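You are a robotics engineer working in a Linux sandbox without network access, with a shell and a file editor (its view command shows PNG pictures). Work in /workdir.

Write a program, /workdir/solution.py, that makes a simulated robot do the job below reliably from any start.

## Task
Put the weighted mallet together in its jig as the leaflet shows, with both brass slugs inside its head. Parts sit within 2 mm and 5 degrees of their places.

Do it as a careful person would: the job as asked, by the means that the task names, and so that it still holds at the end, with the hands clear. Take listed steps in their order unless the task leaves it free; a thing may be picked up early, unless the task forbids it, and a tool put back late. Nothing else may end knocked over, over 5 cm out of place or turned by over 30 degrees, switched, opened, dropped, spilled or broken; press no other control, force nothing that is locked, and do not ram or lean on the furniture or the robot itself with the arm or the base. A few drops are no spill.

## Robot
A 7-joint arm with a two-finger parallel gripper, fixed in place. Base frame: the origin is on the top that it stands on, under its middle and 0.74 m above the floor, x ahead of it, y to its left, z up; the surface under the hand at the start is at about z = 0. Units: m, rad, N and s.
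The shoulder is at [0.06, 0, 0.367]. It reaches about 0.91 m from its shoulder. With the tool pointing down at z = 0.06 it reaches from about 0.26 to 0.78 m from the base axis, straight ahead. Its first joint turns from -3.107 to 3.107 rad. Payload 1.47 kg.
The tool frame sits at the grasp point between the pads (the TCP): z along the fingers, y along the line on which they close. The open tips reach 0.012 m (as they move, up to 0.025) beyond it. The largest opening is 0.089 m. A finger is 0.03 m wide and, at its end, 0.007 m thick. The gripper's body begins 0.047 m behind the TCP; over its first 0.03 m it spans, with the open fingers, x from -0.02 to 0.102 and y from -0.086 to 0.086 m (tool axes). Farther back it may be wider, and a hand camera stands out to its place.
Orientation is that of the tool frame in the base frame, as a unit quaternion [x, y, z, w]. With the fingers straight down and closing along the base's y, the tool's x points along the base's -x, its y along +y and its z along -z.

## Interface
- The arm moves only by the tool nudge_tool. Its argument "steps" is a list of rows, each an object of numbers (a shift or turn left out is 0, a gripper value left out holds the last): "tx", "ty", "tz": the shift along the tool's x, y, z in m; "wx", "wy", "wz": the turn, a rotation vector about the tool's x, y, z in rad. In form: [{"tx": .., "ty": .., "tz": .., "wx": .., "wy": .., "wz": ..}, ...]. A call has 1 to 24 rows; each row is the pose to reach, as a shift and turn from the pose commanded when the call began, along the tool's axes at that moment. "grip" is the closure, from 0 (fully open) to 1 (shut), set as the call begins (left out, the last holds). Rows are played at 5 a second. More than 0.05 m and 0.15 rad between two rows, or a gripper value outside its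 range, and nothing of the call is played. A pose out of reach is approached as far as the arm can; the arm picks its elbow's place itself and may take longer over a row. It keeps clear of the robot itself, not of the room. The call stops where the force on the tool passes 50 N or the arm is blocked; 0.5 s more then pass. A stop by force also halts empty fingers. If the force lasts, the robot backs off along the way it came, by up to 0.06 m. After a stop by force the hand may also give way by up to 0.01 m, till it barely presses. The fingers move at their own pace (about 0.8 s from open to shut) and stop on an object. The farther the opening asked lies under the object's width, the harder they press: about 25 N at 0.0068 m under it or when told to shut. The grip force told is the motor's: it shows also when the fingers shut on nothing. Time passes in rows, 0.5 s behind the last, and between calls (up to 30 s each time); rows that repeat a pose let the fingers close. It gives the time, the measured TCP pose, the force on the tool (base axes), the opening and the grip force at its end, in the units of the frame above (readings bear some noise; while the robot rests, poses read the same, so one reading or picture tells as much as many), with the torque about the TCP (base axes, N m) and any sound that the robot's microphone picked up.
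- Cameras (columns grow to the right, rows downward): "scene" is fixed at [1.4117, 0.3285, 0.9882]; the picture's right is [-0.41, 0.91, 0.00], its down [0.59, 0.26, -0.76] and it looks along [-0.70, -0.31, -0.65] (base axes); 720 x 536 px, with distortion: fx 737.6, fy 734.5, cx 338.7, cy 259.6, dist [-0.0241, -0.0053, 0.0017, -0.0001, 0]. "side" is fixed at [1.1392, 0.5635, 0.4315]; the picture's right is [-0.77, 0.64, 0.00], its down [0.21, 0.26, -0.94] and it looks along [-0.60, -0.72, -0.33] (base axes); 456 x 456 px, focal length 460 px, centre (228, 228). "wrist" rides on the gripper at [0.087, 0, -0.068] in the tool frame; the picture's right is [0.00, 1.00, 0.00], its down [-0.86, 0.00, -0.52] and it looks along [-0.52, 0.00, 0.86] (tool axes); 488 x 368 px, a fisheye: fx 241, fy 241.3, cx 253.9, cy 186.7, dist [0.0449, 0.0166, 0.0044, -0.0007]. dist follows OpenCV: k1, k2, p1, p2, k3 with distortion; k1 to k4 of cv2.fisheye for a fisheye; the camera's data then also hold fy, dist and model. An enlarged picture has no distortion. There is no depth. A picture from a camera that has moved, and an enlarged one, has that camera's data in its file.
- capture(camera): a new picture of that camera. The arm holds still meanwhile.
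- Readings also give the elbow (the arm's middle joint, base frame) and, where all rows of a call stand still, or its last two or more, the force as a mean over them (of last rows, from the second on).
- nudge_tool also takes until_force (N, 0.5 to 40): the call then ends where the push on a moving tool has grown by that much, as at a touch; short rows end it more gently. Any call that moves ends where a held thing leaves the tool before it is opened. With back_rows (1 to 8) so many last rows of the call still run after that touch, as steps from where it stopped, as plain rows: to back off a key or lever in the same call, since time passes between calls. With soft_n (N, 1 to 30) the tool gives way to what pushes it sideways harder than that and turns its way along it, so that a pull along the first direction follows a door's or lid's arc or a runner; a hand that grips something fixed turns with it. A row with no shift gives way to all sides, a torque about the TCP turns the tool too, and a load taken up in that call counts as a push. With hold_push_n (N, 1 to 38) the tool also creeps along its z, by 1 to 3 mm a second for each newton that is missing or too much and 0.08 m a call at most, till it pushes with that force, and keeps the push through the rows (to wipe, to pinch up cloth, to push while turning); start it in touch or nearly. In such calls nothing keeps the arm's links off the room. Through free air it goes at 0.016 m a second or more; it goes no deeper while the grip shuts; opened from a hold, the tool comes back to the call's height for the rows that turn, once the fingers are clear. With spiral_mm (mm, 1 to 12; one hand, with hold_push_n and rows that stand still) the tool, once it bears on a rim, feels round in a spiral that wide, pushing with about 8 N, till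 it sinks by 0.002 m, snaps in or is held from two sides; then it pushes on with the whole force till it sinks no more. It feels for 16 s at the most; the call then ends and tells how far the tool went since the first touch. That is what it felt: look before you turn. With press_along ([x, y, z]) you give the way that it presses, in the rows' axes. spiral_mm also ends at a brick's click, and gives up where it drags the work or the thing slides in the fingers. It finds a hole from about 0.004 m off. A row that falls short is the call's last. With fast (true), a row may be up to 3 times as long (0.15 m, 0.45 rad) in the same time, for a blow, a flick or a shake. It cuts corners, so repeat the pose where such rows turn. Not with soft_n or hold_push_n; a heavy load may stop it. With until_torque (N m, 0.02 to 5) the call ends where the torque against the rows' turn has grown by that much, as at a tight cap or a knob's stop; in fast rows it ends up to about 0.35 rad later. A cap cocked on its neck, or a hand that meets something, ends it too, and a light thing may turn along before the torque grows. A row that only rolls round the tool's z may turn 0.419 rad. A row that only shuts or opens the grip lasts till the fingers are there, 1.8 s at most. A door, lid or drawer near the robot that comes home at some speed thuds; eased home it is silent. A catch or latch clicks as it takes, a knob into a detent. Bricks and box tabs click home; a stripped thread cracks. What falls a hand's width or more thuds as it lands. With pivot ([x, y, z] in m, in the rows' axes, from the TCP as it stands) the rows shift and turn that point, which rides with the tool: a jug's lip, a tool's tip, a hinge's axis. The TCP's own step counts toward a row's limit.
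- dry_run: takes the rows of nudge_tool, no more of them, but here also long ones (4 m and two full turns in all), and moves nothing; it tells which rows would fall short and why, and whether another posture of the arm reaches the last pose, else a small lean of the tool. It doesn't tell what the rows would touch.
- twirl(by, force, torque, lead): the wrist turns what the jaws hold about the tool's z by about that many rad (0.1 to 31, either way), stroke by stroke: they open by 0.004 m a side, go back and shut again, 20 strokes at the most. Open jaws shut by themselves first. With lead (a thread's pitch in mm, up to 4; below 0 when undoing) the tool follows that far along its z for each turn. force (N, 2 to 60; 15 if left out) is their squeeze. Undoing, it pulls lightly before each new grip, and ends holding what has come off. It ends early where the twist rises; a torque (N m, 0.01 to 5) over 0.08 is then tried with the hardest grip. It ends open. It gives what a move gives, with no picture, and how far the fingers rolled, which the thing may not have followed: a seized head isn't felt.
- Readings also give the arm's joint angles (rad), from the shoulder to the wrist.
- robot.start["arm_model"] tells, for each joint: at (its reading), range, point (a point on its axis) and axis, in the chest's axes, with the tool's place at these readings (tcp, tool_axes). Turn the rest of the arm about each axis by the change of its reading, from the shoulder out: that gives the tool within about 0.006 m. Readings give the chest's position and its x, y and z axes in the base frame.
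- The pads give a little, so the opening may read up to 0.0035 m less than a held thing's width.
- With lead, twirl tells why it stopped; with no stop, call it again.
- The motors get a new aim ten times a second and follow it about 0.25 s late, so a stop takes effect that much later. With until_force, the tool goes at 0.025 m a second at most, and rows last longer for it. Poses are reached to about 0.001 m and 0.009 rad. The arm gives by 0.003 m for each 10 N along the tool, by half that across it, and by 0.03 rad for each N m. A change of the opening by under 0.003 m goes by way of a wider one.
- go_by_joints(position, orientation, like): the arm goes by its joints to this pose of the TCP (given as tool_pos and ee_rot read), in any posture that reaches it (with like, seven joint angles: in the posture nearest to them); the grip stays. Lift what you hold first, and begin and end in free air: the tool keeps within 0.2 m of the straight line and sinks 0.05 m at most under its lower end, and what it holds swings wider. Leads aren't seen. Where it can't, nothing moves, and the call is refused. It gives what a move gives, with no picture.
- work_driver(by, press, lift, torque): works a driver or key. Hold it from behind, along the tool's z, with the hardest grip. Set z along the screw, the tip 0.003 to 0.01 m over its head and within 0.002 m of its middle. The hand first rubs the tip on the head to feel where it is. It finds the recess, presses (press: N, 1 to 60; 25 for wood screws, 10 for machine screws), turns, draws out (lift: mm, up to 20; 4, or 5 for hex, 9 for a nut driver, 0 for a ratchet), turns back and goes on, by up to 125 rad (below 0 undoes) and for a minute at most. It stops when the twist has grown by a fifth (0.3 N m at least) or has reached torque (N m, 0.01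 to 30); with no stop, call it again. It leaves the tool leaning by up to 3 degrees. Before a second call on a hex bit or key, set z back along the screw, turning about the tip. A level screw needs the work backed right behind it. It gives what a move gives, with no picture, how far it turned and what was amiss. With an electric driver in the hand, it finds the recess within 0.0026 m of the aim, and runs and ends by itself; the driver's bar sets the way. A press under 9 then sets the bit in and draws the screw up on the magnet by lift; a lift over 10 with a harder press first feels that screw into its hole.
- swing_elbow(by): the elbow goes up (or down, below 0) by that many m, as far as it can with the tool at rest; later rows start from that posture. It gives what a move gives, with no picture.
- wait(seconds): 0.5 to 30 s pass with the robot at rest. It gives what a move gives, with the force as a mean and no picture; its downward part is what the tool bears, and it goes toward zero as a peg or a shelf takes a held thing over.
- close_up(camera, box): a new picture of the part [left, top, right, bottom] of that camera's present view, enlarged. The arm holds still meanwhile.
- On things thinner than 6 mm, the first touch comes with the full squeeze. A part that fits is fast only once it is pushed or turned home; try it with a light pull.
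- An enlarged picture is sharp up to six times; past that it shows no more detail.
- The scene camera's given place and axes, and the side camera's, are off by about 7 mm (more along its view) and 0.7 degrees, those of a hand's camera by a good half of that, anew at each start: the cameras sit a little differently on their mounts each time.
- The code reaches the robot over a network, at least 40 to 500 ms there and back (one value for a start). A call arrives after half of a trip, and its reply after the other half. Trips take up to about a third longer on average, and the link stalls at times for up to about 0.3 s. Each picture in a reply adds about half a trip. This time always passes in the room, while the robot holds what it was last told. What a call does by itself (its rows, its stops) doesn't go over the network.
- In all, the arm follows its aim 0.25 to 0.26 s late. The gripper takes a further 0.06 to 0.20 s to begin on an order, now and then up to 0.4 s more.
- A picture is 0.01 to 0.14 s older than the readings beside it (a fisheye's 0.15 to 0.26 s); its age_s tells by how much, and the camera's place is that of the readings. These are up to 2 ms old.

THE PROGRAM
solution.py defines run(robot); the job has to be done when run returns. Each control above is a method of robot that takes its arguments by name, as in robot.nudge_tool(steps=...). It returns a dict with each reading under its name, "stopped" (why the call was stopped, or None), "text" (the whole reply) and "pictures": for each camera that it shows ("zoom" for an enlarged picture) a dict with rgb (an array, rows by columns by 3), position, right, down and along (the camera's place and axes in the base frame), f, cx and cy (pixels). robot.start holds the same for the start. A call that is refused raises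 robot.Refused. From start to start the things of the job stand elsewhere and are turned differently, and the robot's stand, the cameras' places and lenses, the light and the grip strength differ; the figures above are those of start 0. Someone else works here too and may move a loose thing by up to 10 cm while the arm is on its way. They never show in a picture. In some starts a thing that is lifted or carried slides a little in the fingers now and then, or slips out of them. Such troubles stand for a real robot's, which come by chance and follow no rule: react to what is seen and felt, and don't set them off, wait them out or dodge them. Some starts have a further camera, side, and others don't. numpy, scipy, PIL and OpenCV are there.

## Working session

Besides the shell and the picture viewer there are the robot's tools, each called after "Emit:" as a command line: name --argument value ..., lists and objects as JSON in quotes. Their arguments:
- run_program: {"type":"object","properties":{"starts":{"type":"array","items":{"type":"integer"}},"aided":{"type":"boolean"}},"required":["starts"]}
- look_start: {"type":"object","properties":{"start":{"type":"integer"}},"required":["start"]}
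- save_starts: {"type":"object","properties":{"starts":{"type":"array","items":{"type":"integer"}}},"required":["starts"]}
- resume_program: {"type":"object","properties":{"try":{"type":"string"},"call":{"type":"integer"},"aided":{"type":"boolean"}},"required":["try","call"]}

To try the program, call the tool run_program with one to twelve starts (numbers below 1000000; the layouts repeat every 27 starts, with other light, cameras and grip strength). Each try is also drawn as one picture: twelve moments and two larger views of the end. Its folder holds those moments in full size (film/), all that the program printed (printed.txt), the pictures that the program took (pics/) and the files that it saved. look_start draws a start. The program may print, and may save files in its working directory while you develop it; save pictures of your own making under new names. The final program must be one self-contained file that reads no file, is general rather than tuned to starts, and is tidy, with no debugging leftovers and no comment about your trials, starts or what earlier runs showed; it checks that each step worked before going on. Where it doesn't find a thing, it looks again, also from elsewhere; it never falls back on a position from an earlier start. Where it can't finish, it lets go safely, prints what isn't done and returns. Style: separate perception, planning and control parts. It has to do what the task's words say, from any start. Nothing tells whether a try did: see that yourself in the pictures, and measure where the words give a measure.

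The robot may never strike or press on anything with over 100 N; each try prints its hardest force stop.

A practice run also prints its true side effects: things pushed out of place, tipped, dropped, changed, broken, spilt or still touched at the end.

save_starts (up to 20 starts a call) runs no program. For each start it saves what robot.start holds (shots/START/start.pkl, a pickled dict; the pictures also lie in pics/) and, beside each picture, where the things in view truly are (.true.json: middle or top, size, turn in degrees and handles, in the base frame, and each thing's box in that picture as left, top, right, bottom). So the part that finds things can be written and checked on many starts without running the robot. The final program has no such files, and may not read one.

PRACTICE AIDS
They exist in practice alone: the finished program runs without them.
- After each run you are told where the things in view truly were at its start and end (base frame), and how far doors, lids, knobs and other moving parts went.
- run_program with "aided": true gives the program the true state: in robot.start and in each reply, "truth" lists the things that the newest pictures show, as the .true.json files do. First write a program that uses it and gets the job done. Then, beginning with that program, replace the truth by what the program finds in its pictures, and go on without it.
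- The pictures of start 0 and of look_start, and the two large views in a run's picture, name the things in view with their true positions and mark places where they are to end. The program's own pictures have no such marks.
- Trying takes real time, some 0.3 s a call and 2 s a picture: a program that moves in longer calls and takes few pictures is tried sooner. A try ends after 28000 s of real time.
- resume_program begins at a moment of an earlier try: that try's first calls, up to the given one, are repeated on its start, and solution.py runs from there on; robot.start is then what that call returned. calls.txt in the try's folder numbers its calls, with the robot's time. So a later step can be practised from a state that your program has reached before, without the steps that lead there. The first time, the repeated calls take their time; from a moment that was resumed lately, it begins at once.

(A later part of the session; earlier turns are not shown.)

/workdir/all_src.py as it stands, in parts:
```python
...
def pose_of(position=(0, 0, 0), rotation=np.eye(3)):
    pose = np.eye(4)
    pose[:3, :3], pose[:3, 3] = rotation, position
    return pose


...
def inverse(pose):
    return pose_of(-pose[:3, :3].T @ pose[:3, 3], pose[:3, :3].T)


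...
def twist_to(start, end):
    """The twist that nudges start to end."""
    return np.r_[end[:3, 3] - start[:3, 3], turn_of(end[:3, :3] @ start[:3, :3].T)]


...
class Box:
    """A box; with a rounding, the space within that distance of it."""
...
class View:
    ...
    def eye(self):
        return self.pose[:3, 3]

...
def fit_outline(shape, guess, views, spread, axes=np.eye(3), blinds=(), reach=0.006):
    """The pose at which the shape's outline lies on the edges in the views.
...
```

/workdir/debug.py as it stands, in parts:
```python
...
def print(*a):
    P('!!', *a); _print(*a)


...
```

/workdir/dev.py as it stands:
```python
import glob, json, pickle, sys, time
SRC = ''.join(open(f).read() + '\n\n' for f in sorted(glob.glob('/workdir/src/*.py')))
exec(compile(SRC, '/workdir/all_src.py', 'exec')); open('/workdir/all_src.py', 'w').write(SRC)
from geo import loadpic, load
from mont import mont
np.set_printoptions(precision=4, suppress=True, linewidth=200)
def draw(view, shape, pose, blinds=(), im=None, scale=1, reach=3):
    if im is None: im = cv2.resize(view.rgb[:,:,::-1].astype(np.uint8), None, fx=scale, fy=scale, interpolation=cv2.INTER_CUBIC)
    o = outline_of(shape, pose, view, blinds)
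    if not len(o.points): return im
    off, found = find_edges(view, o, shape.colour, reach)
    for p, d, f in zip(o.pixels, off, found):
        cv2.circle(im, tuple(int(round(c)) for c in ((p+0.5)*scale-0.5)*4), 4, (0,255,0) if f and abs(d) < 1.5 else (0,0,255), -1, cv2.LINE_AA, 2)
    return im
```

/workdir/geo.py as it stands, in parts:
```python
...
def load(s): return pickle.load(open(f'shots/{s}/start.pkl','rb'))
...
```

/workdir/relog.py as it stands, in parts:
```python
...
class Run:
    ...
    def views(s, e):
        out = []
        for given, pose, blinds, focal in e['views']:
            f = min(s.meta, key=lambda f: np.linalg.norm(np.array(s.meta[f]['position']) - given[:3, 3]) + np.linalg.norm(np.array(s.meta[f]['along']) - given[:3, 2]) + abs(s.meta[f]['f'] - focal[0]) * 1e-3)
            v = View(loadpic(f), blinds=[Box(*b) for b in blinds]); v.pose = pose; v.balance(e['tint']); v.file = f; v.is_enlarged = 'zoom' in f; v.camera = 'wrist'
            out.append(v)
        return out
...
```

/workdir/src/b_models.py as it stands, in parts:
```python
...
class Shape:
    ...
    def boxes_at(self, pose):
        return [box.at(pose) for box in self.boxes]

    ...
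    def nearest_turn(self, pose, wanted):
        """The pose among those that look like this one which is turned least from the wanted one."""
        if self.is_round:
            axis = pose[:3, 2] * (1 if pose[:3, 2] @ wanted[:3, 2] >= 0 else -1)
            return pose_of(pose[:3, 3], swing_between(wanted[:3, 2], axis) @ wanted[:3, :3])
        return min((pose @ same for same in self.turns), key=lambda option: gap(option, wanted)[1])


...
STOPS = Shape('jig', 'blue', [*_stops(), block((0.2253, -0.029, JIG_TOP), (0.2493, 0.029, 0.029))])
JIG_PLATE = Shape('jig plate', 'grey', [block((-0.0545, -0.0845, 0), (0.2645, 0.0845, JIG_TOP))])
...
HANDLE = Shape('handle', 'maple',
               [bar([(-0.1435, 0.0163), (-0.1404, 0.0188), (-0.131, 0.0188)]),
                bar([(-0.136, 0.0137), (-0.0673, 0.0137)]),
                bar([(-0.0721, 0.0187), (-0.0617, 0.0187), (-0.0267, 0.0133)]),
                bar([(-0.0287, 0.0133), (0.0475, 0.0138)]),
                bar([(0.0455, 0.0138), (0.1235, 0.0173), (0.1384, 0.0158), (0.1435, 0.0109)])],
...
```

```bash
cd /workdir && cat t_bias.py; python3 - <<'P'
import pickle
L=pickle.load(open('/workdir/runs/035_start69/log.pkl','rb'))
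for e in L:
    if e['tag']=='seated' and e['shape']=='handle': print(e['n'],[t for t in e['truth'] if 'handle' in t['name'] or 'jig' in t['name']]); break
P
sed -n 272,284p src/d_finding.py; grep -n "def fit_held" -A32 src/d_finding.py; sed -n 88,108p src/b_models.py
```

```text
import pickle, glob, numpy as np, collections
np.set_printoptions(precision=2, suppress=True, linewidth=200)
R = collections.defaultdict(list)
for d in sorted(glob.glob('runs/01[789]_start*')):
    try: log = pickle.load(open(d + '/log.pkl', 'rb'))
    except Exception: continue
    last = {}
    for e in log:
        if e['tag'] != 'seated': continue
        ts = [np.array(t['centre']) for t in e['truth'] if t['name'].endswith(e['shape'])]
        if not ts: continue
        g = e['guess']; t = min(ts, key=lambda t: np.linalg.norm(t - g[:3, 3]))
        if np.linalg.norm(t - g[:3, 3]) > 0.003 or np.linalg.norm(e['pose'][:3, 3] - t) > 0.003: continue
        key = e['shape'] + ('U' if g[2, 3] > 0.05 else '')
        T = e['tool'][:3, :3]
        last[key, tuple(g[:2, 3].round(3))] = np.r_[(t - g[:3, 3])[:2], (e['pose'][:3, 3] - t)[:2], (T.T @ (t - g[:3, 3]))[:2], (T.T @ (e['pose'][:3, 3] - t))[:2]] * 1e3
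    for (k, _), v in last.items(): R[k].append(v)
print('cols: true-seat (world xy), fit-true (world xy), true-seat (tool xy), fit-true (tool xy)')
for k, v in R.items():
    v = np.array(v); print(k, len(v), 'mean', v.mean(0), 'sd', v.std(0), 'max', np.sort(np.hypot(v[:, 0], v[:, 1]))[-4:])
285 [{'name': 'mallet handle', 'centre': [0.351, 0.032, 0.04], 'size': [0.287, 0.038, 0.024], 'yaw': -135.0, 'tilt': 0, 'foot_top_z': [0.028, 0.052]}]

def fit_seated(shape, seat, views, world):
    """The pose of the part that sits at this seat in the jig, or None if there is none or it isn't home."""
    blinds = world.blinds()
    if shape is SLUG:
        return seat if is_slug_flush(seat, views[0], world) else None
    spread = {DOWEL: (0.0005, 0.0005, 0.01, 0.02, 0.02, 1e-4),
              HANDLE: (0.002, 0.002, 0.0003, 0.003, 0.003, 0.03)}.get(shape, (0.002, 0.002, 0.005, 0.04, 0.04, 0.03))
    fit = fit_outline(shape, seat, views, np.array(spread), blinds=blinds, reach=0.004)
    is_plain = fit.count > 15 and fit.support > 0.6 and presence(views[0], shape, fit.pose, blinds)[0] > 0.6
    return fit.pose if is_plain and is_home(shape, fit.pose, seat) else None


360:def fit_held(shape, guess, axes, views, world):
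361-    """Fits a part in the hand, which may have slid and turned between the pads."""
362-    fit = fit_between_pads(shape, guess, axes, views, world.blinds())
363-    if fit.support > 0.72:
364-        return fit
365-    spread = np.array([0.004, 0, 0.004, 0, 0.15, 0])
366-    starts = scattered(np.tile(guess, (600, 1, 1)), np.random.default_rng(0).normal(size=(600, 6)) * 2 * spread, axes)
367-    evidence = [Evidence(view, shape, guess[:3, 3], shape.size.max() / 2 + 0.02, world) for view in views]
368-    other = max((fit_between_pads(shape, pose, axes, views, world.blinds())
369-                 for pose in seek_poses(shape, starts, evidence, spread, axes)), key=lambda option: option.support)
370-    return other if other.support > fit.support + 0.08 else fit
371-
372-
373-def fit_fallen(shape, place, views, world):
374-    """Fits a part that lies near the place, however tilted and on whatever, to views from several sides."""
375-    radius, blinds, random = shape.size.max() / 2 + 0.04, world.blinds(), np.random.default_rng(0)
376-    evidence = [Evidence(view, shape, place, radius, world) for view in views]
377-    sights = [(seen.view.eye, unit(np.median(seen.rays, 0))) for seen in evidence if len(seen.rays) > 8]
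378-    if len(sights) < 2:
379-        return Fit(pose_of(place))
380-    across = [np.eye(3) - np.outer(ray, ray) for _, ray in sights]
381-    tether = np.diag([0.01, 0.01, (5 * shape.size.max()) ** 2])
382-    middle = np.linalg.solve(sum(across) + tether,
383-                             sum(part @ eye for part, (eye, _) in zip(across, sights)) + tether @ place)
384-    spread = np.r_[np.full(3, 0.002 + 0.03 * shape.size.max()), np.full(3, 0.25)]
385-    starts = np.array([pose_of(middle, turn(Z * yaw) @ rest)
386-                       for yaw in np.arange(0, 360, 3) * DEG for rest in shape.rests])
387-    starts = np.concatenate([scattered(starts, random.normal(size=(len(starts), 6)) * spread * (1, 1, 1, tilt, tilt, 0))
388-                             for tilt in (0, 0, 0.5, 0.5, 1, 1, 2, 2, 3)])
389-    solids = [box for box in blinds if box.distance(middle) < radius]
390-    poses = seek_poses(shape, starts, evidence, spread, solids=solids)
391-    if shape is CORE:
392-        poses.append(poses[0] @ flat_pose(0, 0, 0, np.pi / 2))
        return min((pose @ same for same in self.turns), key=lambda option: gap(option, wanted)[1])


# The jig's frame lies on the bench under the middle of the head, with x along the handle.
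JIG_TOP = 0.012
HOLE_X, HOLE_Y = 0.0185, 0.0385
NECK_TO_MIDDLE = 0.1015
RACK_SLOTS = [pose_of((x, 0, 0.022)) for x in (-0.063, -0.021, 0.021, 0.063)]


def _stops():
    profile = [(0, 0.0117), (0.0097, 0.0117), (0.0097, 0.0201), (0.002, 0.0201), (0, 0.0175)]
    for a, b in grid((-1, 1), (-1, 1)):
        yield [(a * (0.0287 + u), b * y, z) for u, z in profile for y in (0.0452, 0.0729)]
        yield [(a * x, b * (0.0632 + u), z) for u, z in profile for x in (0.0127, 0.0287)]


STOPS = Shape('jig', 'blue', [*_stops(), block((0.2253, -0.029, JIG_TOP), (0.2493, 0.029, 0.029))])
JIG_PLATE = Shape('jig plate', 'grey', [block((-0.0545, -0.0845, 0), (0.2645, 0.0845, JIG_TOP))])
RACK = Shape('rack', 'grey', [block((-0.085, -0.022, -0.011), (0.085, 0.022, 0.011))], turns=HALF_TURNS[::3])
CHEEK = Shape('cheek', 'walnut', [block((-0.028, -0.0625, -0.008), (0.028, 0.0625, 0.008))],
```

```bash
cd /workdir && cat > t_herr.py <<'P'
import pickle, glob, sys, numpy as np
np.set_printoptions(precision=1, suppress=True, linewidth=200, sign=' ')
rows=[]
for d in sorted(sum((glob.glob(f'runs/{r}_start*') for r in sys.argv[1:]),[])):
    L=pickle.load(open(d+'/log.pkl','rb'))
    es=[e for e in L if e['tag']=='seated' and e['shape']=='handle']
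    if not es: continue
    e=es[-1]; g=e['guess']; yaw=np.round(np.arctan2(g[1,0],g[0,0])/(np.pi/4))*np.pi/4
    R=np.array([[np.cos(yaw),-np.sin(yaw)],[np.sin(yaw),np.cos(yaw)]])
    o0=g[:2,3]-g[:2,0]*0.1015
    pts=[np.array(t['centre'])[:2] for x in L if x['n']>=e['n'] and x['tag']=='seated' for t in x['truth'] if t['name'].split()[-1] in('cheek','core','dowel') and np.linalg.norm(np.array(t['centre'])[:2]-o0)<0.05]
    loc=np.array([R.T@(p-o0) for p in pts]); nom=np.array([(0,0),(0,.0385),(0,-.0385)]+[(a*.0185,b*.0385) for a in(-1,1) for b in(-1,1)])
    res=np.array([l-nom[np.linalg.norm(nom-l,axis=1).argmin()] for l in loc]); o=o0+R@res.mean(0)
    h=[t for x in L if x['n']>=e['n'] for t in x['truth'] if 'handle' in t['name']]
    tr=np.array(h[-1]['centre'])[:2]
    terr=R.T@(tr-o)-(0.1015,0); ferr=g[:2,:2].T@(e['pose'][:2,3]-g[:2,3]); serr=R.T@(g[:2,3]-o)-(0.1015,0)
    rows.append(np.r_[terr,ferr,terr-ferr,serr]*1e3)
    print(d[5:].ljust(12),'true',terr*1e3,'%.1f'%(np.linalg.norm(terr)*1e3),'fit',ferr*1e3,'true-fit',(terr-ferr)*1e3,'seat err',serr*1e3,'jig yaw err %.2f'%np.degrees(np.arctan2(g[1,0],g[0,0])-yaw))
rows=np.array(rows); print('mean',rows.mean(0)); print('sd  ',rows.std(0))
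P
python3 t_herr.py 034 035
```

```text
034_start14  true [-0.9  0.4] 1.0 fit [-0.1 -0.1] true-fit [-0.8  0.5] seat err [ 0.2 -0.1] jig yaw err 0.03
034_start16  true [-0.1  0.1] 0.2 fit [-0.6 -0.1] true-fit [ 0.5  0.3] seat err [-0.  -0.7] jig yaw err -0.16
034_start32  true [-0.1  0.1] 0.2 fit [ 0.1 -0.5] true-fit [-0.2  0.6] seat err [ 0.1  0. ] jig yaw err 0.03
034_start36  true [-0.5  0.6] 0.8 fit [-0.4 -0.2] true-fit [-0.1  0.8] seat err [-0.8 -0.1] jig yaw err -0.16
034_start54  true [-0.2 -0.5] 0.5 fit [-0.4 -0.3] true-fit [ 0.2 -0.2] seat err [ 0.8 -0.7] jig yaw err 0.00
034_start55  true [-1.1  0.3] 1.1 fit [-0.7 -0.1] true-fit [-0.4  0.4] seat err [ 0.4 -0.4] jig yaw err -0.05
034_start56  true [ 0.1  0.3] 0.3 fit [ 0.3  0.1] true-fit [-0.1  0.2] seat err [-0.6 -0.1] jig yaw err 0.01
034_start57  true [-0.1  0.1] 0.1 fit [-0.7 -0. ] true-fit [ 0.6  0.1] seat err [-0.3  0.6] jig yaw err 0.01
034_start61  true [-1.  -0.6] 1.1 fit [-1.  -0.6] true-fit [ 0.  0.] seat err [ 0.5 -0.5] jig yaw err 0.11
034_start62  true [ 0.   0.1] 0.1 fit [-0.6 -0.3] true-fit [ 0.6  0.4] seat err [ 0.9  0.5] jig yaw err -0.07
034_start65  true [-1.  -1.7] 1.9 fit [-0.7 -0.7] true-fit [-0.2 -1. ] seat err [ 0.1 -1.1] jig yaw err -0.09
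034_start66  true [ 0.3 -0.1] 0.3 fit [ 0.7 -0. ] true-fit [-0.4 -0.1] seat err [-0.4  0.1] jig yaw err 0.25
035_start58  true [-1.2  0.6] 1.4 fit [-0.3  0.5] true-fit [-1.   0.1] seat err [ 0.1  0.5] jig yaw err 0.04
035_start59  true [-0.1  0.4] 0.4 fit [-0.1  0.6] true-fit [-0.  -0.2] seat err [ 0.4 -0.1] jig yaw err -0.12
035_start60  true [-0.9  0. ] 0.9 fit [-0.3  0. ] true-fit [-0.5  0. ] seat err [ 0.2 -0.1] jig yaw err -0.14
035_start63  true [-0.2  0.1] 0.2 fit [ 0.1  0.1] true-fit [-0.3 -0. ] seat err [ 0.7  0.2] jig yaw err -0.07
035_start64  true [-1.   0.8] 1.3 fit [-1.4  0.3] true-fit [ 0.4  0.5] seat err [ 0.8 -0.4] jig yaw err -0.06
035_start67  true [ 0.3 -0.1] 0.3 fit [ 0.9  0.4] true-fit [-0.6 -0.5] seat err [-0.1 -0.6] jig yaw err -0.10
035_start69  true [-0.7  0. ] 0.7 fit [-1.5 -0.4] true-fit [ 0.8  0.4] seat err [ 1.5  0.1] jig yaw err -0.08
035_start71  true [-0.7 -1.4] 1.5 fit [ 0.6 -1.4] true-fit [-1.3  0.1] seat err [-0.2 -1. ] jig yaw err 0.03
035_start72  true [-0.4 -0.1] 0.4 fit [-0.4 -0.9] true-fit [-0.   0.7] seat err [ 0.1 -0.3] jig yaw err -0.05
035_start73  true [-1.2  0.5] 1.3 fit [-1.  -0.2] true-fit [-0.1  0.6] seat err [ 0.3 -0.4] jig yaw err 0.14
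035_start92  true [-0.1 -0.8] 0.8 fit [ 0.4 -0.4] true-fit [-0.5 -0.4] seat err [-0.8 -0.2] jig yaw err -0.00
035_start93  true [ 0.4  1.5] 1.6 fit [ 0.6  1.4] true-fit [-0.2  0.1] seat err [ 0.7 -0.2] jig yaw err -0.06
mean [-0.4  0.  -0.3 -0.1 -0.2  0.1  0.2 -0.2]
sd   [ 0.5  0.7  0.6  0.5  0.5  0.4  0.5  0.4]
```

```bash
cd /workdir && cat > t_hh.py <<'P'
from relog import *
np.set_printoptions(precision=1, suppress=True, linewidth=200, sign=' ')
for d in sorted(sum((glob.glob(f'runs/{r}_start*') for r in sys.argv[1:]),[])):
    L=pickle.load(open(d+'/log.pkl','rb'))
    es=[e for e in L if e['tag']=='seated' and e['shape']=='handle']
    if not es: continue
    seat=es[0]['guess']; print(d[5:])
    hs=[e for e in L if e['shape']=='handle' and e['tag']=='held' and e['n']<es[0]['n']][-2:]+es[:1]
    for e in hs:
        p=HANDLE.nearest_turn(e['pose'],seat); m=inverse(seat)@p; t=inverse(seat)@e['tool']
        print('   ',e['tag'],e['n'],'part',twist_to(np.eye(4),m)*1e3,'tool at',t[:3,3]*1e3,'z axis',t[:3,2]*1e3, 'y', t[:3,1]*1e3)
P
python3 t_hh.py 035; grep -n "HANDLE" src/g_planning.py
```

```text
035_start58
    held 286 part [-0.1  0.1 30.8 -5.5  0.2  1.8] tool at [-0.4 -0.1 46.3] z axis [  10.5   -4.3 -999.9] y [  -0.7 1000.    -4.3]
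    held 291 part [  2.   -4.9   0.4   0.3  -9.5 -42. ] tool at [ 0.6 -5.1 15. ] z axis [    8.9    -0.8 -1000. ] y [ 42.3 999.1  -0.4]
    seated 300 part [-0.3  0.5 -0.1  0.1 -0.8 -0.6] tool at [-1.6  0.6 68.1] z axis [    8.9    -0.6 -1000. ] y [   1.1 1000.    -0.6]
035_start59
    held 275 part [-0.7  0.5 30.  -1.3 -1.   2.9] tool at [-0.8  0.6 44.6] z axis [   -6.    -2. -1000.] y [  -4.1 1000.    -2. ]
    held 280 part [-0.4  2.1 -0.2  6.3 -2.2  4.6] tool at [-2.6  2.2 14.5] z axis [  32.     2.1 -999.5] y [  -6.1 1000.     1.9]
    seated 285 part [-0.1  0.6 -0.2  0.1 -1.3  4. ] tool at [-0.5  0.5 68.8] z axis [  28.    -5.9 -999.6] y [  -6.  1000.    -6.1]
035_start60
    held 333 part [-0.3 -0.6 29.6 -3.7  8.3 -0.2] tool at [-0.9 -0.5 45.2] z axis [    1.8    -0.8 -1000. ] y [  -3.  1000.    -0.8]
    held 337 part [  2.5   0.9   0.    1.9 -13.1   3.2] tool at [  0.4   1.   15.2] z axis [  16.7    3.9 -999.9] y [  -3.  1000.     3.9]
    seated 343 part [-0.3  0.  -0.3  0.  -1.4 -7. ] tool at [-1.1 -1.2 69. ] z axis [    6.     4. -1000.] y [    5.2  1000.      4. ]
035_start63
    held 299 part [ 0.5  0.5 30.3  0.9 -0.9  2.3] tool at [-2.2  0.6 47.1] z axis [ 179.3    0.8 -983.8] y [  -7.2 1000.    -0.5]
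    held 303 part [-0.  -0.1 -0.  -1.9  0.2  1.9] tool at [-2.7  0.3 17.1] z axis [ 177.3   -3.4 -984.1] y [  -4.9 1000.    -4.3]
    seated 307 part [ 0.1  0.1 -0.2  0.  -1.1  2.3] tool at [-2.   0.5 69.8] z axis [ 175.3   -1.6 -984.5] y [  -3.1 1000.    -2.2]
035_start64
    held 320 part [ 1.  -0.6 29.8 -0.5 -3.5 -0.3] tool at [-3.4  0.5 48.7] z axis [ 346.1    3.4 -938.2] y [  -3.2 1000.     2.5]
    held 325 part [  1.8  -2.8   0.3  -4.4   0.2 -14.5] tool at [-5.2 -1.7 16.1] z axis [ 409.2   -8.1 -912.4] y [ 10.8 999.9  -4. ]
    seated 330 part [-1.4  0.3 -0.3  0.3 -2.9  2.8] tool at [-7.5  0.  69.3] z axis [ 406.3    1.9 -913.7] y [  -3.8 1000.     0.4]
035_start67
    held 287 part [-0.3 -1.  29.4  6.3 -0.5  1.9] tool at [-4.9 -0.9 48.3] z axis [ 343.7   -2.4 -939.1] y [  -5.5 1000.    -4.6]
    held 292 part [  3.1   4.7   0.2   0.8   0.9  23.7] tool at [-1.6  5.2 18.1] z axis [ 335.5   -5.  -942. ] y [-18.9 999.7 -12.1]
    seated 301 part [ 1.6  1.1 -0.2  0.  -0.8 -7.4] tool at [-3.   1.8 70.2] z axis [ 338.5  -18.6 -940.8] y [ 16.1 999.8 -14. ]
035_start69
    held 275 part [ 0.9  0.3 30.2 -1.1  5.9  0.8] tool at [-1.   0.5 48. ] z axis [ 167.7    4.2 -985.8] y [  -3.4 1000.     3.7]
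    held 279 part [ 1.5 -0.4 -0.7  2.8 -3.   1.6] tool at [-2.6  0.3 18. ] z axis [ 169.6    3.5 -985.5] y [  -3.3 1000.     3. ]
    seated 285 part [-1.7  0.4 -0.1  0.3 -0.3  1.5] tool at [-6.   1.3 72. ] z axis [ 168.8    1.6 -985.6] y [  -3.1 1000.     1.1]
035_start71
    held 272 part [-0.  -0.5 29.6 -1.9  2.5 -2.5] tool at [-1.1 -0.4 44.4] z axis [   -0.8     1.8 -1000. ] y [  -3.4 1000.     1.8]
    held 277 part [  2.4  -2.2   1.6  -1.  -18.2 -19.8] tool at [ 2.1 -1.7 14.5] z axis [   -7.1     1.5 -1000. ] y [  27.1  999.6    1.3]
    seated 286 part [ 0.6 -1.4 -0.1  0.1 -1.5 -8.3] tool at [ 0.8 -0.8 69.4] z axis [ -22.3    1.7 -999.8] y [    5.6  1000.      1.5]
035_start72
    held 321 part [ 0.1  1.1 30.3 -2.6 -3.8  2.5] tool at [-0.   1.6 46.7] z axis [  11.5   -1.7 -999.9] y [  -6.6 1000.    -1.7]
    held 325 part [  1.    0.2   1.   -0.6 -13.7   5.5] tool at [  0.3   0.5  16.5] z axis [    5.2    -2.1 -1000. ] y [  -6.6 1000.    -2.2]
    seated 333 part [-0.4 -0.9 -0.2  0.1 -0.8 -2.5] tool at [-0.6  0.5 68.9] z axis [   -6.3    -0.5 -1000. ] y [  -0.3 1000.    -0.4]
035_start73
    held 300 part [ 0.2  0.3 30.1 -8.   0.6 -0.9] tool at [-0.1  1.2 46.1] z axis [  12.7   -7.1 -999.9] y [  -0.3 1000.    -7.1]
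    held 304 part [ 1.  -0.2 -0.1  2.  -7.6  2.1] tool at [-0.4  0.4 15.5] z axis [    7.1     1.4 -1000. ] y [  -0.3 1000.     1.4]
    seated 309 part [-1.  -0.2 -0.2  0.1 -1.3  1.8] tool at [-1.1  1.  68.6] z axis [    1.4    -1.4 -1000. ] y [   1.1 1000.    -1.4]
035_start92
    held 291 part [ 1.3 -0.8 29.  -1.9  2.8  1.3] tool at [ 3.1 -1.3 57.7] z axis [-174.3   -1.  -984.7] y [  -0.2 1000.    -1. ]
    held 300 part [  2.6  -2.5   0.5  -0.7  -8.3 -33.7] tool at [ 4.8 -3.4 27.4] z axis [-182.6    7.8 -983.2] y [  41.3  999.1    0.3]
    seated 307 part [  0.4  -0.4  -0.1  -0.    0.3 -12.1] tool at [ 2.5 -1.2 81.1] z axis [-191.1   -0.8 -981.6] y [   8.6 1000.    -2.4]
035_start93
    held 441 part [-0.1  0.  29.2  2.7 -1.4 -0.2] tool at [-8.3  0.5 51.5] z axis [ 754.7   -0.4 -656.1] y [   -1.6 -1000.     -1.2]
    held 445 part [ 0.8  0.2 -0.8  3.7 -9.2  4.2] tool at [-7.4  0.6 21.6] z axis [ 753.4    6.3 -657.5] y [    6.6 -1000.     -2.1]
    seated 449 part [ 0.6  1.4 -0.  -0.   0.4  3. ] tool at [-8.2  0.8 74.7] z axis [ 753.4    6.3 -657.5] y [    6.6 -1000.     -2.1]
7:                 SLUG: (0, 0.006, -0.006, 0.01, -0.01, 0.014, -0.014), HANDLE: (0, -0.01, 0.015, 0.03)}
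```

```bash
cd /workdir && sed -n 1,140p src/g_planning.py; cat t_fal.py | head -30
```

```text
# =============================================================================
# Planning: holds, ways in and out, routes and places to look from
# =============================================================================

GRASP_PLAY, TIGHT_PLAY, RELEASE_PLAY = 0.007, 0.003, 0.004
GRIP_STATIONS = {CHEEK: (0, 0.018, -0.018, 0.035, -0.035), CORE: (0, 0.008, -0.008), DOWEL: (0, 0.016, -0.016),
                 SLUG: (0, 0.006, -0.006, 0.01, -0.01, 0.014, -0.014), HANDLE: (0, -0.01, 0.015, 0.03)}
POST_STATIONS = (0, 0.006, -0.006, 0.012, -0.012)
PAD_POINTS = grid(np.linspace(-PAD_HALF_WIDTH, PAD_HALF_WIDTH, 15), [0], np.linspace(-PAD_LENGTH, 0, 19))
SELF_MARGIN = 0.011     # the robot does not go nearer to its own stand than about this


@dataclass(eq=False)
class Hold:
    pose: np.ndarray        # of the tool, in the part's frame
    width: float
    play: float             # between each finger and the part, when they are open
    cost: float = 0.0
    is_square: bool = True  # the pads lie flat on the part

    @property
    def opening(self):
        return self.width + 2 * self.play


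@dataclass(eq=False)
class Access:
    """A way for the hand to come to a part at its berth, or to bring it there."""
    hold: Hold
    part: np.ndarray        # the part's pose, in the one of its like turns that the hold refers to
    path: np.ndarray        # the tool's poses: hovering, at the entry, at the berth
    joints: np.ndarray      # when hovering
    cost: float


@dataclass
class Lookout:
    pose: np.ndarray
    joints: np.ndarray
    cost: float


def holds_of(shape, pose, awkward=False):
    """Holds for a part that rests in this pose, the best first.

    awkward adds those for a tight spot: with little play, leaning sideways, or by a rod's two ends.
    """
    up = upmost_axis(pose)
    is_post = shape.is_round and up[2] != 0
    axes = [Y] if is_post else [axis for axis in np.eye(3) if not axis @ up and shape.extent(axis) < 0.07
                                and (awkward or not (shape.is_round and axis[2]))]
    sides = (1,) if sum(up @ same[:3, :3] @ up > 0.99 for same in shape.turns) > 1 else (1, -1)
    deepest = shape.extent(up) - (0.0013 if shape.is_round else 0.0025)
    depths = {min(depth, deepest) for depth in ((0.0105, 0.021, 0.032) if is_post else (0.0105, 0.0215))}
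    stances = [(tilt * DEG, 0) for tilt in range(-70, 71, 10)]
    if awkward and not shape.is_round:
        stances += itertools.product((0, -20 * DEG, 20 * DEG), np.array([15, -15, 22, -22]) * DEG)
    holds = [_hold(shape, up, axis * side, *stance, depth, station)
             for axis, side, stance, depth, station in itertools.product(
                 axes, sides, stances, depths, POST_STATIONS if is_post else GRIP_STATIONS[shape])]
    holds = list(filter(None, holds))
    if awkward:
        holds += [replace(hold, play=TIGHT_PLAY, cost=hold.cost + 1) for hold in holds if hold.is_square]
    return sorted(holds, key=lambda hold: hold.cost)


def _hold(shape, up, across, tilt, roll, depth, station):
    """The hold with the fingers closing along across, and their lowest corner so deep under the part's top."""
    along = np.abs(np.cross(across, up))
    width, height, length = (shape.extent(axis) for axis in (across, up, along))
    rotation = np.column_stack([np.cross(across, -up), across, -up]) @ turn(Y * tilt) @ turn(X * roll)
    width = width * np.cos(roll) + 0.4 * height * abs(np.sin(roll))
    tip = tip_reach(width)
    pad = (PAD_POINTS + Z * tip) @ rotation.T
    level = height / 2 - depth - (pad @ up).min() + (width / 2 + GRASP_PLAY + 0.004) * abs(np.sin(roll))
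    beside = pad[pad @ up + level < height / 2]
    if not len(beside):
        return None
    middle = beside.mean(0)
    pose = pose_of(up * level + along * (station - middle @ along) - across * (middle @ across), rotation)
    steps = np.linspace(-0.5, 0.5, 57)
    face = (np.outer(steps * shape.size[2], Z) if shape.is_round and not across[2] else
            grid(steps[::4] * min(length, 0.14), steps[::4] * height) @ np.array([along, up]))
    x, _, z = moved(inverse(pose), face).T
    border = 0.001 if shape.is_round and not up[2] else 0.0025
    contact = face[(np.abs(x) < PAD_HALF_WIDTH - border) & (z < tip - border) & (z > tip - PAD_LENGTH)]
    extent = np.sqrt(12 * contact.var(0).sum()) if len(contact) > 2 else 0
    body = min(np.min(box.distance(moved(pose, BODY_BALLS[:, :3])) - BODY_BALLS[:, 3]) for box in shape.boxes)
    if extent < 0.0045 or body < 0:
        return None
    cost = (0.6 * (tilt / (30 * DEG)) ** 2 + 0.008 / extent + 30 * abs(station) + 12 * abs(roll)
            + 0.3 * (depth > 0.03) + 1.0 * (depth < 0.011 and not shape.is_round))
    return Hold(pose, width, GRASP_PLAY, cost, not roll)


def between(poses, step=0.012):
    """Poses in small steps along straight lines through these, which are all turned alike."""
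    return np.array([shifted(a, (b[:3, 3] - a[:3, 3]) * share) for a, b in zip(poses, poses[1:])
                     for share in np.linspace(0, 1, int(gap(a, b)[0] / step) + 2)])


class Planner:
    def __init__(self, kinematics, world):
        self.kinematics, self.world = kinematics, world
        self.stand = Room(STAND)
        self.barred = []        # poses of the tool at which something has failed
        self.random = np.random.default_rng(0)

    # ---- taking a part and putting it down

    def access(self, shape, berth, hold, room, near):
        """The best way for the hand to be at the berth with this hold, coming from the posture near; or None."""
        parts = berth.pose @ np.array(shape.turns)
        tools = parts @ hold.pose
        wrists = tools[:, :3, 3] - 0.247 * tools[:, :3, 2]
        possible = (tools[:, 2, 2] < -0.3) & (np.linalg.norm(wrists - SHOULDER, axis=1) < 0.73)
        possible[possible] = [not self._is_barred(tool) for tool in tools[possible]]
        hand = np.vstack([finger_balls(hold.width), hand_balls(hold.opening)])
        if possible.any():
            possible[possible] = room.for_hand(tools[possible], hand, 0.001) > 0
        if not possible.any():
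            return None
        parts, tools = parts[possible], tools[possible]
        numbers, joints = self.kinematics.postures(tools)
        costs = (self.kinematics.strain(joints) + 0.5 * distance_of(near, joints)
                 + self._tightness(tools, hand, room)[numbers])
        loaded = np.vstack([hand_balls(hold.opening), part_balls(shape, inverse(hold.pose))])
        paths, best = {}, None
        for k in np.argsort(costs):
            number = numbers[k]
            if best and costs[k] > best.cost - 0.2:
                break
            if number not in paths:
                paths[number] = self._way_out(tools[number], berth.rise, hand, loaded, room)
            hover = None if paths[number] is None else self._follow(paths[number], joints[k], loaded, room)
            if hover is not None:
                cost = (costs[k] + max(np.diff(self.kinematics.strain(np.array([joints[k], hover])))[0], 0)
                        + self._tightness(between(paths[number]), hand, room).max()
                        - self._tightness(tools[[number]], hand, room)[0])
                if not best or cost < best.cost:
from relog import *
def world_from(e):
    w = World(); w.jig, w.leaflet, w.wall = e['fix']; w.cruise_level = 0.072; w.backdrop_doubt = 0.008
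    for name, pose, doubt, built in e['things']:
        t = Thing(SH[name], pose, doubt)
        if name == 'rack': w.rack = t
        else: (w.built if built else w.loose).append(t)
    return w
if __name__ == '__main__':
    R = Run(sys.argv[1]); ims = []
    for e in R.log:
        if e['tag'] == 'fallen' and e['n'] in [int(a) for a in sys.argv[2:]]:
            w = world_from(e); vs = R.views(e); sh = SH[e['shape']]; f = fit_fallen(sh, e['guess'][:3, 3], vs, w)
            print(e['n'], 'known', [t.shape.name for t in w.loose], 'place', e['guess'][:3, 3], 'fit', f.pose[:3, 3], '%.2f' % f.support, f.count)
            for v in vs[:4]:
                im = draw(v, sh, f.pose, w.blinds()); m = unexplained(v, sh, w) > 0; im[m & ~ndimage.binary_erosion(m)] = (255, 0, 255); ims.append(im)
            while len(ims) % 4: ims.append(ims[0] * 0)
    mont(ims, 'v/tv.png', 4, 330)
```

```bash
cd /workdir && cat > t_href.py <<'P'
from relog import *
np.set_printoptions(precision=1, suppress=True, linewidth=200, sign=' ')
rows=[]
for d in sorted(sum((glob.glob(f'runs/{r}_start*') for r in sys.argv[1:]),[])):
    RR=Run(d[5:]); L=RR.log
    es=[e for e in L if e['tag']=='seated' and e['shape']=='handle']
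    for e in es:
        g=e['guess']; yaw=np.round(np.arctan2(g[1,0],g[0,0])/(np.pi/4))*np.pi/4
        R=np.array([[np.cos(yaw),-np.sin(yaw)],[np.sin(yaw),np.cos(yaw)]])
        o0=g[:2,3]-g[:2,0]*0.1015
        pts=[np.array(t['centre'])[:2] for x in L if x['tag']=='seated' and x['shape']!='dowel' for t in x['truth'] if t['name'].split()[-1] in('cheek','core','dowel') and np.linalg.norm(np.array(t['centre'])[:2]-o0)<0.05]
        loc=np.array([R.T@(p-o0) for p in pts]); nom=np.array([(0,0),(0,.0385),(0,-.0385)]+[(a*.0185,b*.0385) for a in(-1,1) for b in(-1,1)])
        res=np.array([l-nom[np.linalg.norm(nom-l,axis=1).argmin()] for l in loc]); o=o0+R@np.mean(res[np.linalg.norm(res,axis=1)<0.003],0)
        h=[t for t in e['truth'] if 'handle' in t['name']]
        terr=R.T@(np.array(h[-1]['centre'])[:2]-o)-(0.1015,0)
        vs=RR.views(e); bl=[Box(*b) for b in e['world']]
        jig=g@pose_of((-0.1015,0,-0.04))
        own=STOPS.boxes_at(jig)+JIG_PLATE.boxes_at(jig)
        bl2=[b for b in bl if not any(np.allclose(b.pose,c.pose,atol=1e-5) for c in own)]+HANDLE.boxes_at(e['pose'])
        out=[(inverse(jig)@e['pose'])[:2,3]-(0.1015,0)]; info=''
        for spread in (np.array([.002,.002,1e-5,1e-5,1e-5,.01]), np.array([.002,.002,.001,.003,.003,.01])):
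            f=fit_outline(STOPS,jig,vs,spread,blinds=bl2,reach=0.003)
            hp=fit_outline(HANDLE,f.pose@pose_of((0.1015,0,0.04)),vs,np.array((0.002, 0.002, 0.0003, 0.003, 0.003, 0.03)),blinds=bl,reach=0.004).pose
            out.append((inverse(f.pose)@hp)[:2,3]-(0.1015,0)); info='sup %.2f n %d'%(f.support,f.count)
        f=fit_outline(JIG_PLATE,jig,vs,np.array([.002,.002,1e-5,1e-5,1e-5,.01]),blinds=bl2+STOPS.boxes_at(jig),reach=0.003)
        out.append((inverse(f.pose)@e['pose'])[:2,3]-(0.1015,0)); info+=' plate %.2f %d'%(f.support,f.count)
        row=np.concatenate([terr-x for x in out])*1e3; rows.append(row)
        print(d[5:].ljust(12),e['n'],'true',terr*1e3,'true-fit',row,info)
rows=np.array(rows); print('mean',rows.mean(0)); np.set_printoptions(precision=2); print('sd  ',rows.std(0))
P
python3 t_href.py 034 035
```

```text
034_start14  300 true [-0.8  0.6] true-fit [-0.8  0.7 -2.1  0.4 -2.3  0.3 -1.6 -0.1] sup 0.92 n 25 plate 0.80 158
034_start16  367 true [-0.3  0.1] true-fit [ 1.5  0.3  0.4  0.4 -0.7  0.1  1.5  0.3] sup 0.95 n 64 plate 0.78 232
034_start16  373 true [-0.3  0.1] true-fit [ 0.3  0.2  0.4 -0.   0.9  0.3  0.2  0. ] sup 0.88 n 145 plate 0.72 266
034_start32  425 true [ 0.   0.1] true-fit [-0.1  0.5 -0.4  0.4 -0.4  0.4 -0.6  0.1] sup 0.91 n 66 plate 0.73 232
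034_start36  311 true [-0.2  0.4] true-fit [ 0.2  0.6 -0.2  1.  -0.3  1.  -0.6  0.7] sup 0.91 n 69 plate 0.48 236
034_start54  308 true [-0.2 -0.4] true-fit [ 0.2 -0.1  0.7 -0.4  0.7 -0.4  1.1 -0.7] sup 0.85 n 59 plate 0.78 153
034_start55  354 true [-0.8  0.3] true-fit [-0.   0.4 -0.1  0.7 -0.3  0.6 -0.   0.1] sup 0.82 n 66 plate 0.81 226
034_start56  290 true [-0.2  0.3] true-fit [-0.4  0.3 -0.7  0.4 -0.7  0.5 -1.7  0.2] sup 1.00 n 76 plate 0.73 180
034_start57  360 true [-0.1  0.1] true-fit [ 0.5  0.1  0.2  0.2 -0.2  0.2  0.5  0.2] sup 0.93 n 68 plate 0.89 183
034_start61  405 true [-0.8 -0.3] true-fit [ 0.3  0.3  0.  -0.1 -0.5 -0.1  0.3 -0.3] sup 0.88 n 68 plate 0.79 190
034_start62  369 true [-1.   0.6] true-fit [-0.4  0.9 -0.5  0.5 -0.4  0.5 -0.8  0.4] sup 0.94 n 69 plate 0.86 182
034_start65  427 true [-1.  -1.7] true-fit [-0.3 -1.  -0.5 -0.8 -0.4 -0.8  0.  -0.9] sup 0.79 n 62 plate 0.93 242
034_start66  466 true [ 0.5 -0.3] true-fit [-0.3 -0.3  0.2  0.1 -0.3  0.2 -1.   0.2] sup 0.97 n 35 plate 0.79 173
035_start58  300 true [-1.4  0.7] true-fit [-1.2  0.2 -1.5  0.3 -1.6  0.4 -1.2  0.1] sup 0.90 n 86 plate 0.51 234
035_start59  285 true [-0.4  0.4] true-fit [-0.4 -0.3 -0.8 -0.3 -0.8 -0.3 -0.4 -0.4] sup 0.96 n 75 plate 0.66 183
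035_start60  343 true [-0.6  0.1] true-fit [-0.2  0.1 -0.5  0.  -0.7 -0.  -0.2  0.3] sup 0.90 n 72 plate 0.84 229
035_start63  307 true [-0.2  0.2] true-fit [-0.3  0.1 -0.5 -0.  -0.5 -0.1 -0.9 -0.1] sup 0.66 n 65 plate 0.90 140
035_start64  330 true [-2.   0.2] true-fit [-0.6 -0.2 -1.5 -0.1 -1.6 -0.1 -1.2 -0.3] sup 0.86 n 22 plate 0.88 145
035_start67  301 true [ 1.1  0.7] true-fit [-0.5 -0.4 -1.6 -0.7 -2.2 -0.5 -1.1 -0.5] sup 1.00 n 25 plate 0.80 157
035_start67  307 true [ 1.1  0.7] true-fit [-0.3 -0.4 -0.5 -0.  -0.5 -0.  -0.7 -2.1] sup 0.72 n 149 plate 0.61 244
035_start67  312 true [ 1.1  0.7] true-fit [-0.6 -0.8  0.1 -0.1  0.2 -0.1 -0.6  0.1] sup 0.95 n 130 plate 0.59 189
035_start67  318 true [ 1.1  0.7] true-fit [ 0.2  0.2 -0.4 -0.5 -0.5 -0.5  1.4 -1.7] sup 0.91 n 129 plate 0.63 192
035_start69  285 true [-1.5  0.6] true-fit [ 0.2  0.3  0.1  0.1 -0.   0.1 -0.2  0.1] sup 0.91 n 69 plate 0.86 187
035_start69  291 true [-1.5  0.6] true-fit [ 0.2  0.3  0.1  0.3  0.1  0.2  0.1  0.3] sup 0.77 n 147 plate 0.88 267
035_start69  296 true [-1.5  0.6] true-fit [ 0.7  0.1  0.8  0.9  0.9  0.8  0.9 -1.7] sup 0.95 n 128 plate 0.58 254
035_start69  302 true [-1.5  0.6] true-fit [ 0.3  0.2  0.5  0.2  0.4  0.3  0.6 -0.3] sup 0.93 n 88 plate 0.80 215
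035_start69  441 true [-1.5 -0.8] true-fit [ 0.3 -0.4  0.  -0.5  0.  -0.5  0.3 -0.5] sup 0.92 n 38 plate 0.83 151
035_start69  447 true [-1.5 -0.8] true-fit [-0.  -0.4  0.2 -0.4  0.2 -0.4  0.2 -0.2] sup 0.77 n 149 plate 0.85 266
035_start71  286 true [-0.3 -1. ] true-fit [-0.9  0.5 -1.7  0.1 -1.7  0.1 -0.9 -0. ] sup 0.88 n 72 plate 0.60 225
035_start72  333 true [-1.1 -0.8] true-fit [-0.7  0.  -0.7  0.2 -0.6  0.2 -0.7  0.1] sup 0.87 n 68 plate 0.69 229
035_start73  309 true [-1.5  0.4] true-fit [-0.4  0.5 -0.6 -0.2 -0.7 -0.1 -0.4 -0.5] sup 0.79 n 77 plate 0.83 231
035_start92  307 true [-0.2 -0.8] true-fit [-0.6 -0.4 -0.3 -0.2 -0.3 -0.2 -0.3 -0.6] sup 0.83 n 65 plate 0.74 240
035_start93  449 true [ 0.8  2. ] true-fit [ 0.2  0.6 -0.3  0.1 -0.5 -0.  -0.5  0.2] sup 0.94 n 35 plate 0.82 173
mean [-0.1  0.1 -0.4  0.1 -0.5  0.1 -0.3 -0.2]
sd   [ 0.52  0.42  0.7   0.41  0.75  0.39  0.79  0.61]
```

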